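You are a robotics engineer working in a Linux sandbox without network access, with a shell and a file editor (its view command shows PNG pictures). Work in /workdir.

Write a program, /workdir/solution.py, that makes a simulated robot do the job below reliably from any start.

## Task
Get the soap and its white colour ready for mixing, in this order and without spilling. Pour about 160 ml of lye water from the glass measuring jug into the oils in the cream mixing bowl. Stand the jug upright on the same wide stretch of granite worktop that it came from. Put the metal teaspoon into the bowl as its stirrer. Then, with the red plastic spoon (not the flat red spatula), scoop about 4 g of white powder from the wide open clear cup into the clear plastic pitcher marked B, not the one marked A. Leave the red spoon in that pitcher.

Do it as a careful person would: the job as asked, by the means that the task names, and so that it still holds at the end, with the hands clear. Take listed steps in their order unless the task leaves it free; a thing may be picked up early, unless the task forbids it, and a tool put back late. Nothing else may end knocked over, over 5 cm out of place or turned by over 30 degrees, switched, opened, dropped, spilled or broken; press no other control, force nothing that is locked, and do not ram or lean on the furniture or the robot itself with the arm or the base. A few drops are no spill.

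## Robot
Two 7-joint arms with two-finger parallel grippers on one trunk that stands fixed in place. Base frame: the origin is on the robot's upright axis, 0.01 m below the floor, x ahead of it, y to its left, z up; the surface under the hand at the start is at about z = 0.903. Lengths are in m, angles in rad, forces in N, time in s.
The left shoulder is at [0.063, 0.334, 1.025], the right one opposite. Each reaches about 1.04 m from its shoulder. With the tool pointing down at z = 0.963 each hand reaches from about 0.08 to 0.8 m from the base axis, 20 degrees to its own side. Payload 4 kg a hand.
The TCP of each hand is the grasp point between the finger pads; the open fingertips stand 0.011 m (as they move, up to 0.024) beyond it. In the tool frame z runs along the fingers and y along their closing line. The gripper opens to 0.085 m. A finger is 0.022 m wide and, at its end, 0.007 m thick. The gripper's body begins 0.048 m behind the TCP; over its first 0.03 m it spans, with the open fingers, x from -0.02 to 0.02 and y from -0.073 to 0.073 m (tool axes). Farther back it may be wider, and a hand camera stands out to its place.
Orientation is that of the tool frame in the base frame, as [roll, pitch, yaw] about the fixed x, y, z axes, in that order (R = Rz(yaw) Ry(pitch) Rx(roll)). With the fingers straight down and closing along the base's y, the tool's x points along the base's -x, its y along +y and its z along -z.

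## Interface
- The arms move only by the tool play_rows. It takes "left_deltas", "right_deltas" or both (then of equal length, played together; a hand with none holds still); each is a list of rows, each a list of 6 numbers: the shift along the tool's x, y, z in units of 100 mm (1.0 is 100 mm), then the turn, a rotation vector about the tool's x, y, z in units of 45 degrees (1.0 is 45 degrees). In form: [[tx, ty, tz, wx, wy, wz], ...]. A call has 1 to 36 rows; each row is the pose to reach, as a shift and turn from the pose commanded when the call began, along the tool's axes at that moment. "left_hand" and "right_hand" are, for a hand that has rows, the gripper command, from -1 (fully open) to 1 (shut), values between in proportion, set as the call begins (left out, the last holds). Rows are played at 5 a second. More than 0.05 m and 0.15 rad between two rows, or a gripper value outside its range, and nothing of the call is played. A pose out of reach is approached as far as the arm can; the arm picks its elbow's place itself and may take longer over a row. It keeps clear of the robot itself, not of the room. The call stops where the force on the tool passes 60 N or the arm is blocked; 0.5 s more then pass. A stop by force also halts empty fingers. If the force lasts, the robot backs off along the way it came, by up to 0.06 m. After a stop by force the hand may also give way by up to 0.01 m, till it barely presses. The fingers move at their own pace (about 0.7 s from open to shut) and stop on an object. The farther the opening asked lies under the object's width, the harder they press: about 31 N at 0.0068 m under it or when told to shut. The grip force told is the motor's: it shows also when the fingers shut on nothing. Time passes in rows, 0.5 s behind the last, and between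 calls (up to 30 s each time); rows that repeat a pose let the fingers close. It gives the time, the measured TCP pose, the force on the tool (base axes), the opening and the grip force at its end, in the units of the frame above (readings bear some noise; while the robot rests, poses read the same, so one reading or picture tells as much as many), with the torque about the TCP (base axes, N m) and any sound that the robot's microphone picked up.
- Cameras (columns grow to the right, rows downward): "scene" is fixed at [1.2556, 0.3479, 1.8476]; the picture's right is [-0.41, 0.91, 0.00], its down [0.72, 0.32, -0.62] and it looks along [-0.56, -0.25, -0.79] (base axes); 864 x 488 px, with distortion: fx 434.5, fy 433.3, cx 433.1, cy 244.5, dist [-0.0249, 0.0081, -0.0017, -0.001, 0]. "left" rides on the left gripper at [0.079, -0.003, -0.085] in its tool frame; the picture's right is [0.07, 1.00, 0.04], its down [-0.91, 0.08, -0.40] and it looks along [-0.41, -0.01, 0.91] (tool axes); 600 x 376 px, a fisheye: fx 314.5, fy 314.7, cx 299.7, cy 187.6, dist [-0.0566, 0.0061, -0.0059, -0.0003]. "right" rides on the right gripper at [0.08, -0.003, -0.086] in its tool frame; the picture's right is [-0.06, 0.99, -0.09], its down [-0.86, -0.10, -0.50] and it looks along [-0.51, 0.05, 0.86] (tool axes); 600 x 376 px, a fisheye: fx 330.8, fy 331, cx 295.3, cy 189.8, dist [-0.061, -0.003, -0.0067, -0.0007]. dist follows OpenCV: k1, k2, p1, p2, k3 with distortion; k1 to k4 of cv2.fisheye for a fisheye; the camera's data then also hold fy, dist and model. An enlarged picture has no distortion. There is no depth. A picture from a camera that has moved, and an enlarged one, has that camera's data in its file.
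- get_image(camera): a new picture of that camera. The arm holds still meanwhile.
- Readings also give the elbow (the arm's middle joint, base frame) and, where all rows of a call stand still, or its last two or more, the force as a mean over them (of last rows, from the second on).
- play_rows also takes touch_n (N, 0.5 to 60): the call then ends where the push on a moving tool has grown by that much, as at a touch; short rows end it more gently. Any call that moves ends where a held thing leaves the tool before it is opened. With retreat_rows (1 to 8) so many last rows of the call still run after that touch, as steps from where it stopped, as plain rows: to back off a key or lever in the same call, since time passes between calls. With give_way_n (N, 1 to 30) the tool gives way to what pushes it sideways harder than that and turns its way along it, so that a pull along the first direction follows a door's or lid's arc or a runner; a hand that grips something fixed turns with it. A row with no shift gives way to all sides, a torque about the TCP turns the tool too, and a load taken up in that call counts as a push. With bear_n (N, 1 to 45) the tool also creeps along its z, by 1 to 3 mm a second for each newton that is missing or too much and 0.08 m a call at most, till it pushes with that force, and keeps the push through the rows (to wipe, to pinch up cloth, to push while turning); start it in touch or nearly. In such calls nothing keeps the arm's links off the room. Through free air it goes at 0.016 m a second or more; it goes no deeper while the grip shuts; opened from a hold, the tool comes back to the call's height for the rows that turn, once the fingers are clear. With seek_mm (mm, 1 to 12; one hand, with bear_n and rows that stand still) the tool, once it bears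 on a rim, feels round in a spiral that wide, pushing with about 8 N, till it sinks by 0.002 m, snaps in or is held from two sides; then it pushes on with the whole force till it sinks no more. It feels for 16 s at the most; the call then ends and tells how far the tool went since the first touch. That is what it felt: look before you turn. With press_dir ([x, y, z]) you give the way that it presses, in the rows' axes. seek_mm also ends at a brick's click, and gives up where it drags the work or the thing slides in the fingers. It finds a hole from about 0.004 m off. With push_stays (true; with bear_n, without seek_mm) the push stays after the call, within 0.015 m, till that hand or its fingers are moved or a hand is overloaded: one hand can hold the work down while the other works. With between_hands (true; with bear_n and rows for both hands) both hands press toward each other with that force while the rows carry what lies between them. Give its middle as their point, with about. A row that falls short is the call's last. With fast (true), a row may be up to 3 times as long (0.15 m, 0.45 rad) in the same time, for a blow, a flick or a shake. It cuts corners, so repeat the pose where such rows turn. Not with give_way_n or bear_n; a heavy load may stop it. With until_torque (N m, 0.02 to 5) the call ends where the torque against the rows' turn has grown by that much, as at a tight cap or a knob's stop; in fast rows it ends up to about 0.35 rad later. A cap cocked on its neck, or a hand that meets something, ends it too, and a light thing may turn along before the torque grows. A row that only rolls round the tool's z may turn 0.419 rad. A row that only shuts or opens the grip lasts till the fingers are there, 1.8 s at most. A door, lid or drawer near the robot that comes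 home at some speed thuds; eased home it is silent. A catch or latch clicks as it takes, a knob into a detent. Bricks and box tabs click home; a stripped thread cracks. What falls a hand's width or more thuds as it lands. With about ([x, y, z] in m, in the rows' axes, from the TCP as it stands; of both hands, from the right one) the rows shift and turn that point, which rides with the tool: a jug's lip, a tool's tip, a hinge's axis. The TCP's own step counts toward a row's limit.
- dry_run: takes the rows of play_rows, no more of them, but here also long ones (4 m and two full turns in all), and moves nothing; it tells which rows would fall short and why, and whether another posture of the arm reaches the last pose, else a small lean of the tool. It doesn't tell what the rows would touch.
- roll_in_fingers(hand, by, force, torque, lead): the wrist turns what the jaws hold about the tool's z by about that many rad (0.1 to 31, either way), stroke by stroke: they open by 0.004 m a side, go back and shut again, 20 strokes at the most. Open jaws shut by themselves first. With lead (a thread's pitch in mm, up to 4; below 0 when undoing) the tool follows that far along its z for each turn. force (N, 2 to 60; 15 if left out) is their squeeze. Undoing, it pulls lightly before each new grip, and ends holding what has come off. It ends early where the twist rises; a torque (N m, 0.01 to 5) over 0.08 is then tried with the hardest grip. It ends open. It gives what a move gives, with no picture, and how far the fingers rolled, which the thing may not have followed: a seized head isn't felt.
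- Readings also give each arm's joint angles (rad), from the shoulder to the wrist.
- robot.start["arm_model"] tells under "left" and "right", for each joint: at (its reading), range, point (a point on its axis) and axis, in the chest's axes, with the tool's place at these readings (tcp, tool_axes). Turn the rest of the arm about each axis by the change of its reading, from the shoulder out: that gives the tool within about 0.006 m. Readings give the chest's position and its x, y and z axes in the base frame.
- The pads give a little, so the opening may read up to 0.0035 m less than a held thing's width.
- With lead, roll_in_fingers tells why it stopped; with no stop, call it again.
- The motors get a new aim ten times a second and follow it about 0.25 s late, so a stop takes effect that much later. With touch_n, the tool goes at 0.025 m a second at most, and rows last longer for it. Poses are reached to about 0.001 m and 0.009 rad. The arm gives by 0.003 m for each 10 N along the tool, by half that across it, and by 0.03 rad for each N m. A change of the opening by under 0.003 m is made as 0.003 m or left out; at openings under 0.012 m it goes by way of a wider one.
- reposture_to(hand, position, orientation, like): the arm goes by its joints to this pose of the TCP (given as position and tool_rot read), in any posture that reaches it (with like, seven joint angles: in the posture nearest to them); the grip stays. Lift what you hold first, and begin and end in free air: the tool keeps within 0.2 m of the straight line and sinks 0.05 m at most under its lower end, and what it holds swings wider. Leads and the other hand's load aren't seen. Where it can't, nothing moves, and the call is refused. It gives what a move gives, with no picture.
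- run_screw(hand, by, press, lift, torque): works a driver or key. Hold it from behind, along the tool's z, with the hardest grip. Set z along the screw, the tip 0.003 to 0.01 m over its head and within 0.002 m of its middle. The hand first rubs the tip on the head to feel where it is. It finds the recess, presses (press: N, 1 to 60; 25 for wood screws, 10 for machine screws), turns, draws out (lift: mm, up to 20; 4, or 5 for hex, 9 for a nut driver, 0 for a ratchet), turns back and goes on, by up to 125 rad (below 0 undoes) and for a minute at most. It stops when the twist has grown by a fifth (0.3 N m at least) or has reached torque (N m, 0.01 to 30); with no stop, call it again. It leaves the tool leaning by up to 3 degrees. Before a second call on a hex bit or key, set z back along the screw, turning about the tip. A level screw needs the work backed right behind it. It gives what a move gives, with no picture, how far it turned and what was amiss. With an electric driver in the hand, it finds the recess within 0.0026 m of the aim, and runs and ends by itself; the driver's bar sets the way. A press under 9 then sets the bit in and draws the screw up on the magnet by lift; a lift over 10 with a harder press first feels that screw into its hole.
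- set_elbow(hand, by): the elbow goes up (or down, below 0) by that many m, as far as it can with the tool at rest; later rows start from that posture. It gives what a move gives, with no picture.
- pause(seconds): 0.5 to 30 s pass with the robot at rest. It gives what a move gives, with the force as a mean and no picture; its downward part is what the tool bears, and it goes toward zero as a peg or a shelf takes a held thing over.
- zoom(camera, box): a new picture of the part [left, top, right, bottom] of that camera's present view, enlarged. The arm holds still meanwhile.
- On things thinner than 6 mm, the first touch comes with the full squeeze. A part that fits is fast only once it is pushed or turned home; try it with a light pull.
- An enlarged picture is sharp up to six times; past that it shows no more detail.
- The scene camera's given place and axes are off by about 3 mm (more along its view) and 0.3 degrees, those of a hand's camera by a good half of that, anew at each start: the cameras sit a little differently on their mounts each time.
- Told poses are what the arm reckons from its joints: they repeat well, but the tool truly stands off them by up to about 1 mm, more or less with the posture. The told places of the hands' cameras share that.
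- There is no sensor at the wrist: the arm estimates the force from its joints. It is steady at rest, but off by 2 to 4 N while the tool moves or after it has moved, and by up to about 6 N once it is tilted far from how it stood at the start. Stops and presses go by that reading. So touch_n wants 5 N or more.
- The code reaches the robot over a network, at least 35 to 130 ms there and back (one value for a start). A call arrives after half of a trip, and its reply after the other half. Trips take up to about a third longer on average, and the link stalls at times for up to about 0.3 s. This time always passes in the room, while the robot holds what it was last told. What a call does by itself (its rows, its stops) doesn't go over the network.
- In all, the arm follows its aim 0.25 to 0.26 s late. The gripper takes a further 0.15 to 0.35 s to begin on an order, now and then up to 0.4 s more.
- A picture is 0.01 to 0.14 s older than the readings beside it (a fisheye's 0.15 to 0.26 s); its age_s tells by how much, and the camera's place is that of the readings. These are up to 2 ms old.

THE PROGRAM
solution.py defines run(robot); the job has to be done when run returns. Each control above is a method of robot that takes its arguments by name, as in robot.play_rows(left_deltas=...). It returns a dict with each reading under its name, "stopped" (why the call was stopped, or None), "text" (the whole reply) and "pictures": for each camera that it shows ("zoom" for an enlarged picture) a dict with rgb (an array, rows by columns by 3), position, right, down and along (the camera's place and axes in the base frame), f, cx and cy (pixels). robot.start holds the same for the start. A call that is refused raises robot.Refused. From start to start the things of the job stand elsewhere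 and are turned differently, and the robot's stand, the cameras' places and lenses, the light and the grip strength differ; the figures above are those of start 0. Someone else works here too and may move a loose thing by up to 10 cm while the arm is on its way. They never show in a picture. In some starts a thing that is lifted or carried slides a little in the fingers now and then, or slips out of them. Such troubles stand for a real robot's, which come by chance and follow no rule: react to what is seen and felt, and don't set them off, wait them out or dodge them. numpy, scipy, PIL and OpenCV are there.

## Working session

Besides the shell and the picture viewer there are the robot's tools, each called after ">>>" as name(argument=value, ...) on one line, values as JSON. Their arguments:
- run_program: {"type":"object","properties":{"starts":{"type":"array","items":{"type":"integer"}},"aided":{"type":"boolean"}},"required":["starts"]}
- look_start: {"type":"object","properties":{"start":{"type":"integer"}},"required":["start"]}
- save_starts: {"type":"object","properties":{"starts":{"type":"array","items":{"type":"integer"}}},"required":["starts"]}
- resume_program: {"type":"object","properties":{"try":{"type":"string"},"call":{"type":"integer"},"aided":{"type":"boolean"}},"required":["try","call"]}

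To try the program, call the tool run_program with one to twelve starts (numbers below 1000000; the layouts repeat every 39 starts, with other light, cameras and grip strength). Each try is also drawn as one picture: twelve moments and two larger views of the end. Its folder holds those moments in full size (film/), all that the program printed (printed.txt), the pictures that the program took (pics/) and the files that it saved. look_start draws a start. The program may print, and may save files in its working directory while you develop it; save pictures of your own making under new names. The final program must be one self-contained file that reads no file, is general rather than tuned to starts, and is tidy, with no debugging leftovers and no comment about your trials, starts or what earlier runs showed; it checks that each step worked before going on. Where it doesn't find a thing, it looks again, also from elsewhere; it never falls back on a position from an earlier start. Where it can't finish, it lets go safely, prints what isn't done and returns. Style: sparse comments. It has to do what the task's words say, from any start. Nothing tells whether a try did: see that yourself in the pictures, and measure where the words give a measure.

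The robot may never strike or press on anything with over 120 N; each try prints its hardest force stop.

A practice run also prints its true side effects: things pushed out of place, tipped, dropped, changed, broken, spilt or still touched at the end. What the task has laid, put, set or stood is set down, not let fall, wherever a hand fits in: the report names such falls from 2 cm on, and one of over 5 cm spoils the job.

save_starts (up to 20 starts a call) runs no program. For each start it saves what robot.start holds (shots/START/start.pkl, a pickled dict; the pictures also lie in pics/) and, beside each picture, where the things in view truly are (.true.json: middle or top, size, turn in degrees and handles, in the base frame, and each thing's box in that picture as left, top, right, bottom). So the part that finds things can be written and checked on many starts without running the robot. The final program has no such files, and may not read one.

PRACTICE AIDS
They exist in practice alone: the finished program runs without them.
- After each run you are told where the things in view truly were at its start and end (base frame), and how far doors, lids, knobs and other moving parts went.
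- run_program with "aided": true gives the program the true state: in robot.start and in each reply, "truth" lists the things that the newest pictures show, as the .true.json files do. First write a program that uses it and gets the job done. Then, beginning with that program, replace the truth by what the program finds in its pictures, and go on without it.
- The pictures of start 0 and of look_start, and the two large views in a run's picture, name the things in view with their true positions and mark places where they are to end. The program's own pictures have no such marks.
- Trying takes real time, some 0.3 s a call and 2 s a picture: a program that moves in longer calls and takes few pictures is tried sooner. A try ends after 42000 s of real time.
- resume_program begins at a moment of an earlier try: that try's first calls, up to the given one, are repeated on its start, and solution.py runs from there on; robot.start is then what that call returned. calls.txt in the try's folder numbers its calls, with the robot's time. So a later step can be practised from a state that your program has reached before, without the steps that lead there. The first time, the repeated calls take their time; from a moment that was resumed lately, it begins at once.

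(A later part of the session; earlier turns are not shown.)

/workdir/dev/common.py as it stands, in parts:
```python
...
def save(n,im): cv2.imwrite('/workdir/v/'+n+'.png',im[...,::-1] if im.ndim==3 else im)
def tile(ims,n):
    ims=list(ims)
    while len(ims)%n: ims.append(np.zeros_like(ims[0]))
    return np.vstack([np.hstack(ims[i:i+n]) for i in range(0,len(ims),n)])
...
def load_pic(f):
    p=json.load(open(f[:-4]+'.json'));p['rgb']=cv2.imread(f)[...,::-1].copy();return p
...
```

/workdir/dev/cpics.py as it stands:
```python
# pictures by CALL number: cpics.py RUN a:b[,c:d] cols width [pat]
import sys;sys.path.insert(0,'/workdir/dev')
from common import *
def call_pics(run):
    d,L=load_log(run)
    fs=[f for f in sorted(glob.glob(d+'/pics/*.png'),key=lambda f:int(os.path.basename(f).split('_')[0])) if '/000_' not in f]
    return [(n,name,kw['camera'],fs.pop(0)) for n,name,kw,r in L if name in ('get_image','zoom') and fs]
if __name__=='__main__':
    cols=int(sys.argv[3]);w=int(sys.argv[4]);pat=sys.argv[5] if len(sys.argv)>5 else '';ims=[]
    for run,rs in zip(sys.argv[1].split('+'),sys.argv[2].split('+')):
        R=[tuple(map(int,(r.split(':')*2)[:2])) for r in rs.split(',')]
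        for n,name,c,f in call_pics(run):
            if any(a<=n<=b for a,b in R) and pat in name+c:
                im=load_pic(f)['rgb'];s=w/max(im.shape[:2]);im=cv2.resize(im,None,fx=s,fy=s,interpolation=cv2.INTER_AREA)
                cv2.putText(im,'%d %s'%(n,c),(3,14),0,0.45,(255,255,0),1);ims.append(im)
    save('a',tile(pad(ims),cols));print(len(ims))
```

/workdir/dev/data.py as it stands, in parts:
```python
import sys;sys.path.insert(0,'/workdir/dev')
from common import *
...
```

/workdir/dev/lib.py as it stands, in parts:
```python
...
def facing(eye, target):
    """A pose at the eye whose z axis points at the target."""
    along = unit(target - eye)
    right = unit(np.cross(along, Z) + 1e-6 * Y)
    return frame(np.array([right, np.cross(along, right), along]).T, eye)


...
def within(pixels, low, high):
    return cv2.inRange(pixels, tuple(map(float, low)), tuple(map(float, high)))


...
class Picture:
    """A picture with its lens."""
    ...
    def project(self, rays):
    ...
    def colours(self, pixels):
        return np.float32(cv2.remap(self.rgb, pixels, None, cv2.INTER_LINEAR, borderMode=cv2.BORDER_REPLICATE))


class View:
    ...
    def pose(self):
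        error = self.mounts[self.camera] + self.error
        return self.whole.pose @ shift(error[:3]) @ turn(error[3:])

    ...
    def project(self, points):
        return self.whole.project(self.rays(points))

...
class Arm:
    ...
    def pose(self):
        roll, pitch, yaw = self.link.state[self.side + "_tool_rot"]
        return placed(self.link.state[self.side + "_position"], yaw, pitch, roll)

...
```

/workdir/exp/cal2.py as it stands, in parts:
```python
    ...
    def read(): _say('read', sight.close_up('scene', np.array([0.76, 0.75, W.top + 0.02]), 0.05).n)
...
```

```bash
cd /workdir && cat > /tmp/e4.py <<'E'
import sys;sys.path.insert(0,'/workdir/dev')
from data import *
from cpics import call_pics
ims=[]
for r,hi in (('028_start1001',160),('028_start3926',175),('040_start104',200)):
    c=np.array([0.84,0.75,0.887+0.025]);row=[]
    for n,name,cam,f in call_pics(r):
        if 62<n<hi and name=='zoom':
            pic=Picture(load_pic(f));eye=pic.pose[:3,3];F=facing(eye,c);u=np.linspace(-0.07,0.07,195)
            px=pic.project(c+u[None,:,None]*F[:3,0]+u[:,None,None]*F[:3,1]-eye);ok=(within(px,(0,0),pic.size-1)>0).mean()
            if ok>0.6:
                im=np.uint8(pic.colours(px));cv2.putText(im,'%s %d %s'%(r[9:],n,cam[0]),(3,14),0,0.5,(0,0,255),2);row.append(im)
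    ims+=(row+[np.zeros((195,195,3),np.uint8)]*16)[:16 if len(row)>8 else 8]
save('a',tile(ims,8))
E
export OPENBLAS_NUM_THREADS=1; python3 /tmp/e4.py
```

```text
(no output)
```

View /workdir/v/a.png

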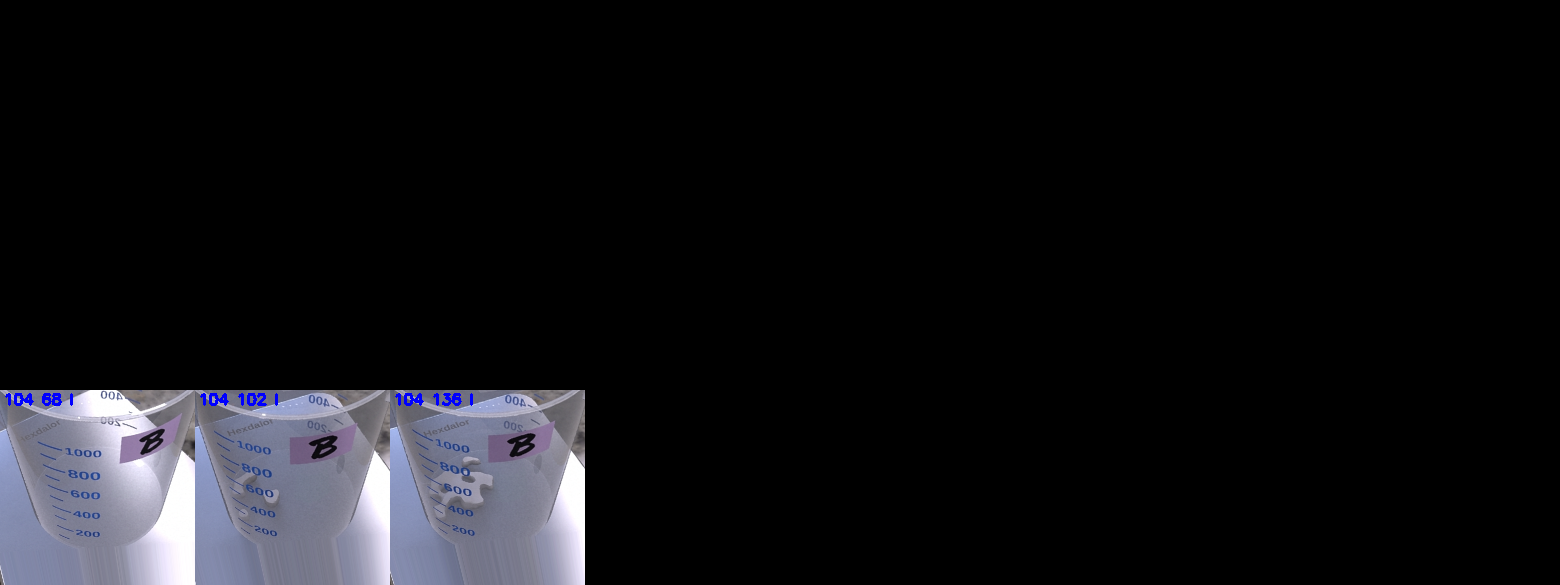

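```bash
cd /workdir && ls -d runs/043_* && md5sum solution.py runs/043_*/solution.py && python3 -c "import ast;ast.parse(open('solution.py').read());print('parses')" && wc -l solution.py && for d in runs/043_*; do echo "== $d"; tail -n 8 $d/printed.txt; done
```

```text
runs/043_start70230
runs/043_start70504
runs/043_start70778
runs/043_start71052
runs/043_start71326
runs/043_start71600
runs/043_start71874
runs/043_start72148
runs/043_start72393
runs/043_start72674
runs/043_start72930
runs/043_start73222
873c7bc3d1375fdcce1713e0093ca575  solution.py
873c7bc3d1375fdcce1713e0093ca575  runs/043_start70230/solution.py
873c7bc3d1375fdcce1713e0093ca575  runs/043_start70504/solution.py
873c7bc3d1375fdcce1713e0093ca575  runs/043_start70778/solution.py
873c7bc3d1375fdcce1713e0093ca575  runs/043_start71052/solution.py
873c7bc3d1375fdcce1713e0093ca575  runs/043_start71326/solution.py
873c7bc3d1375fdcce1713e0093ca575  runs/043_start71600/solution.py
873c7bc3d1375fdcce1713e0093ca575  runs/043_start71874/solution.py
873c7bc3d1375fdcce1713e0093ca575  runs/043_start72148/solution.py
873c7bc3d1375fdcce1713e0093ca575  runs/043_start72393/solution.py
873c7bc3d1375fdcce1713e0093ca575  runs/043_start72674/solution.py
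873c7bc3d1375fdcce1713e0093ca575  runs/043_start72930/solution.py
873c7bc3d1375fdcce1713e0093ca575  runs/043_start73222/solution.py
parses
1802 solution.py
== runs/043_start70230
Poured about 170 ml.
Scooped about 3.9 g.
== runs/043_start70504
Poured about 157 ml.
Scooped about 3.8 g.
== runs/043_start70778
Poured about 170 ml.
Scooped about 3.9 g.
== runs/043_start71052
Poured about 163 ml.
Scooped about 4.0 g.
== runs/043_start71326
Poured about 163 ml.
Scooped about 4.0 g.
== runs/043_start71600
Poured about 160 ml.
Trouble: the teaspoon seems to have been moved.
Trouble: the teaspoon seems to have been moved.
Scooped about 3.7 g.
== runs/043_start71874
Poured about 165 ml.
Scooped about 4.2 g.
== runs/043_start72148
Poured about 161 ml.
Scooped about 3.7 g.
== runs/043_start72393
Poured about 160 ml.
Trouble: the teaspoon seems to have been moved.
Trouble: the left arm did not get through: stopped (left hand): the held thing left the tool; the commanded pose is now the measured one.
Scooped about 4.4 g.
== runs/043_start72674
Poured about 156 ml.
Scooped about 4.1 g.
== runs/043_start72930
Poured about 168 ml.
Scooped about 3.9 g.
== runs/043_start73222
Poured about 168 ml.
Trouble: the teaspoon seems to have been moved.
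Scooped about 4.3 g.
```

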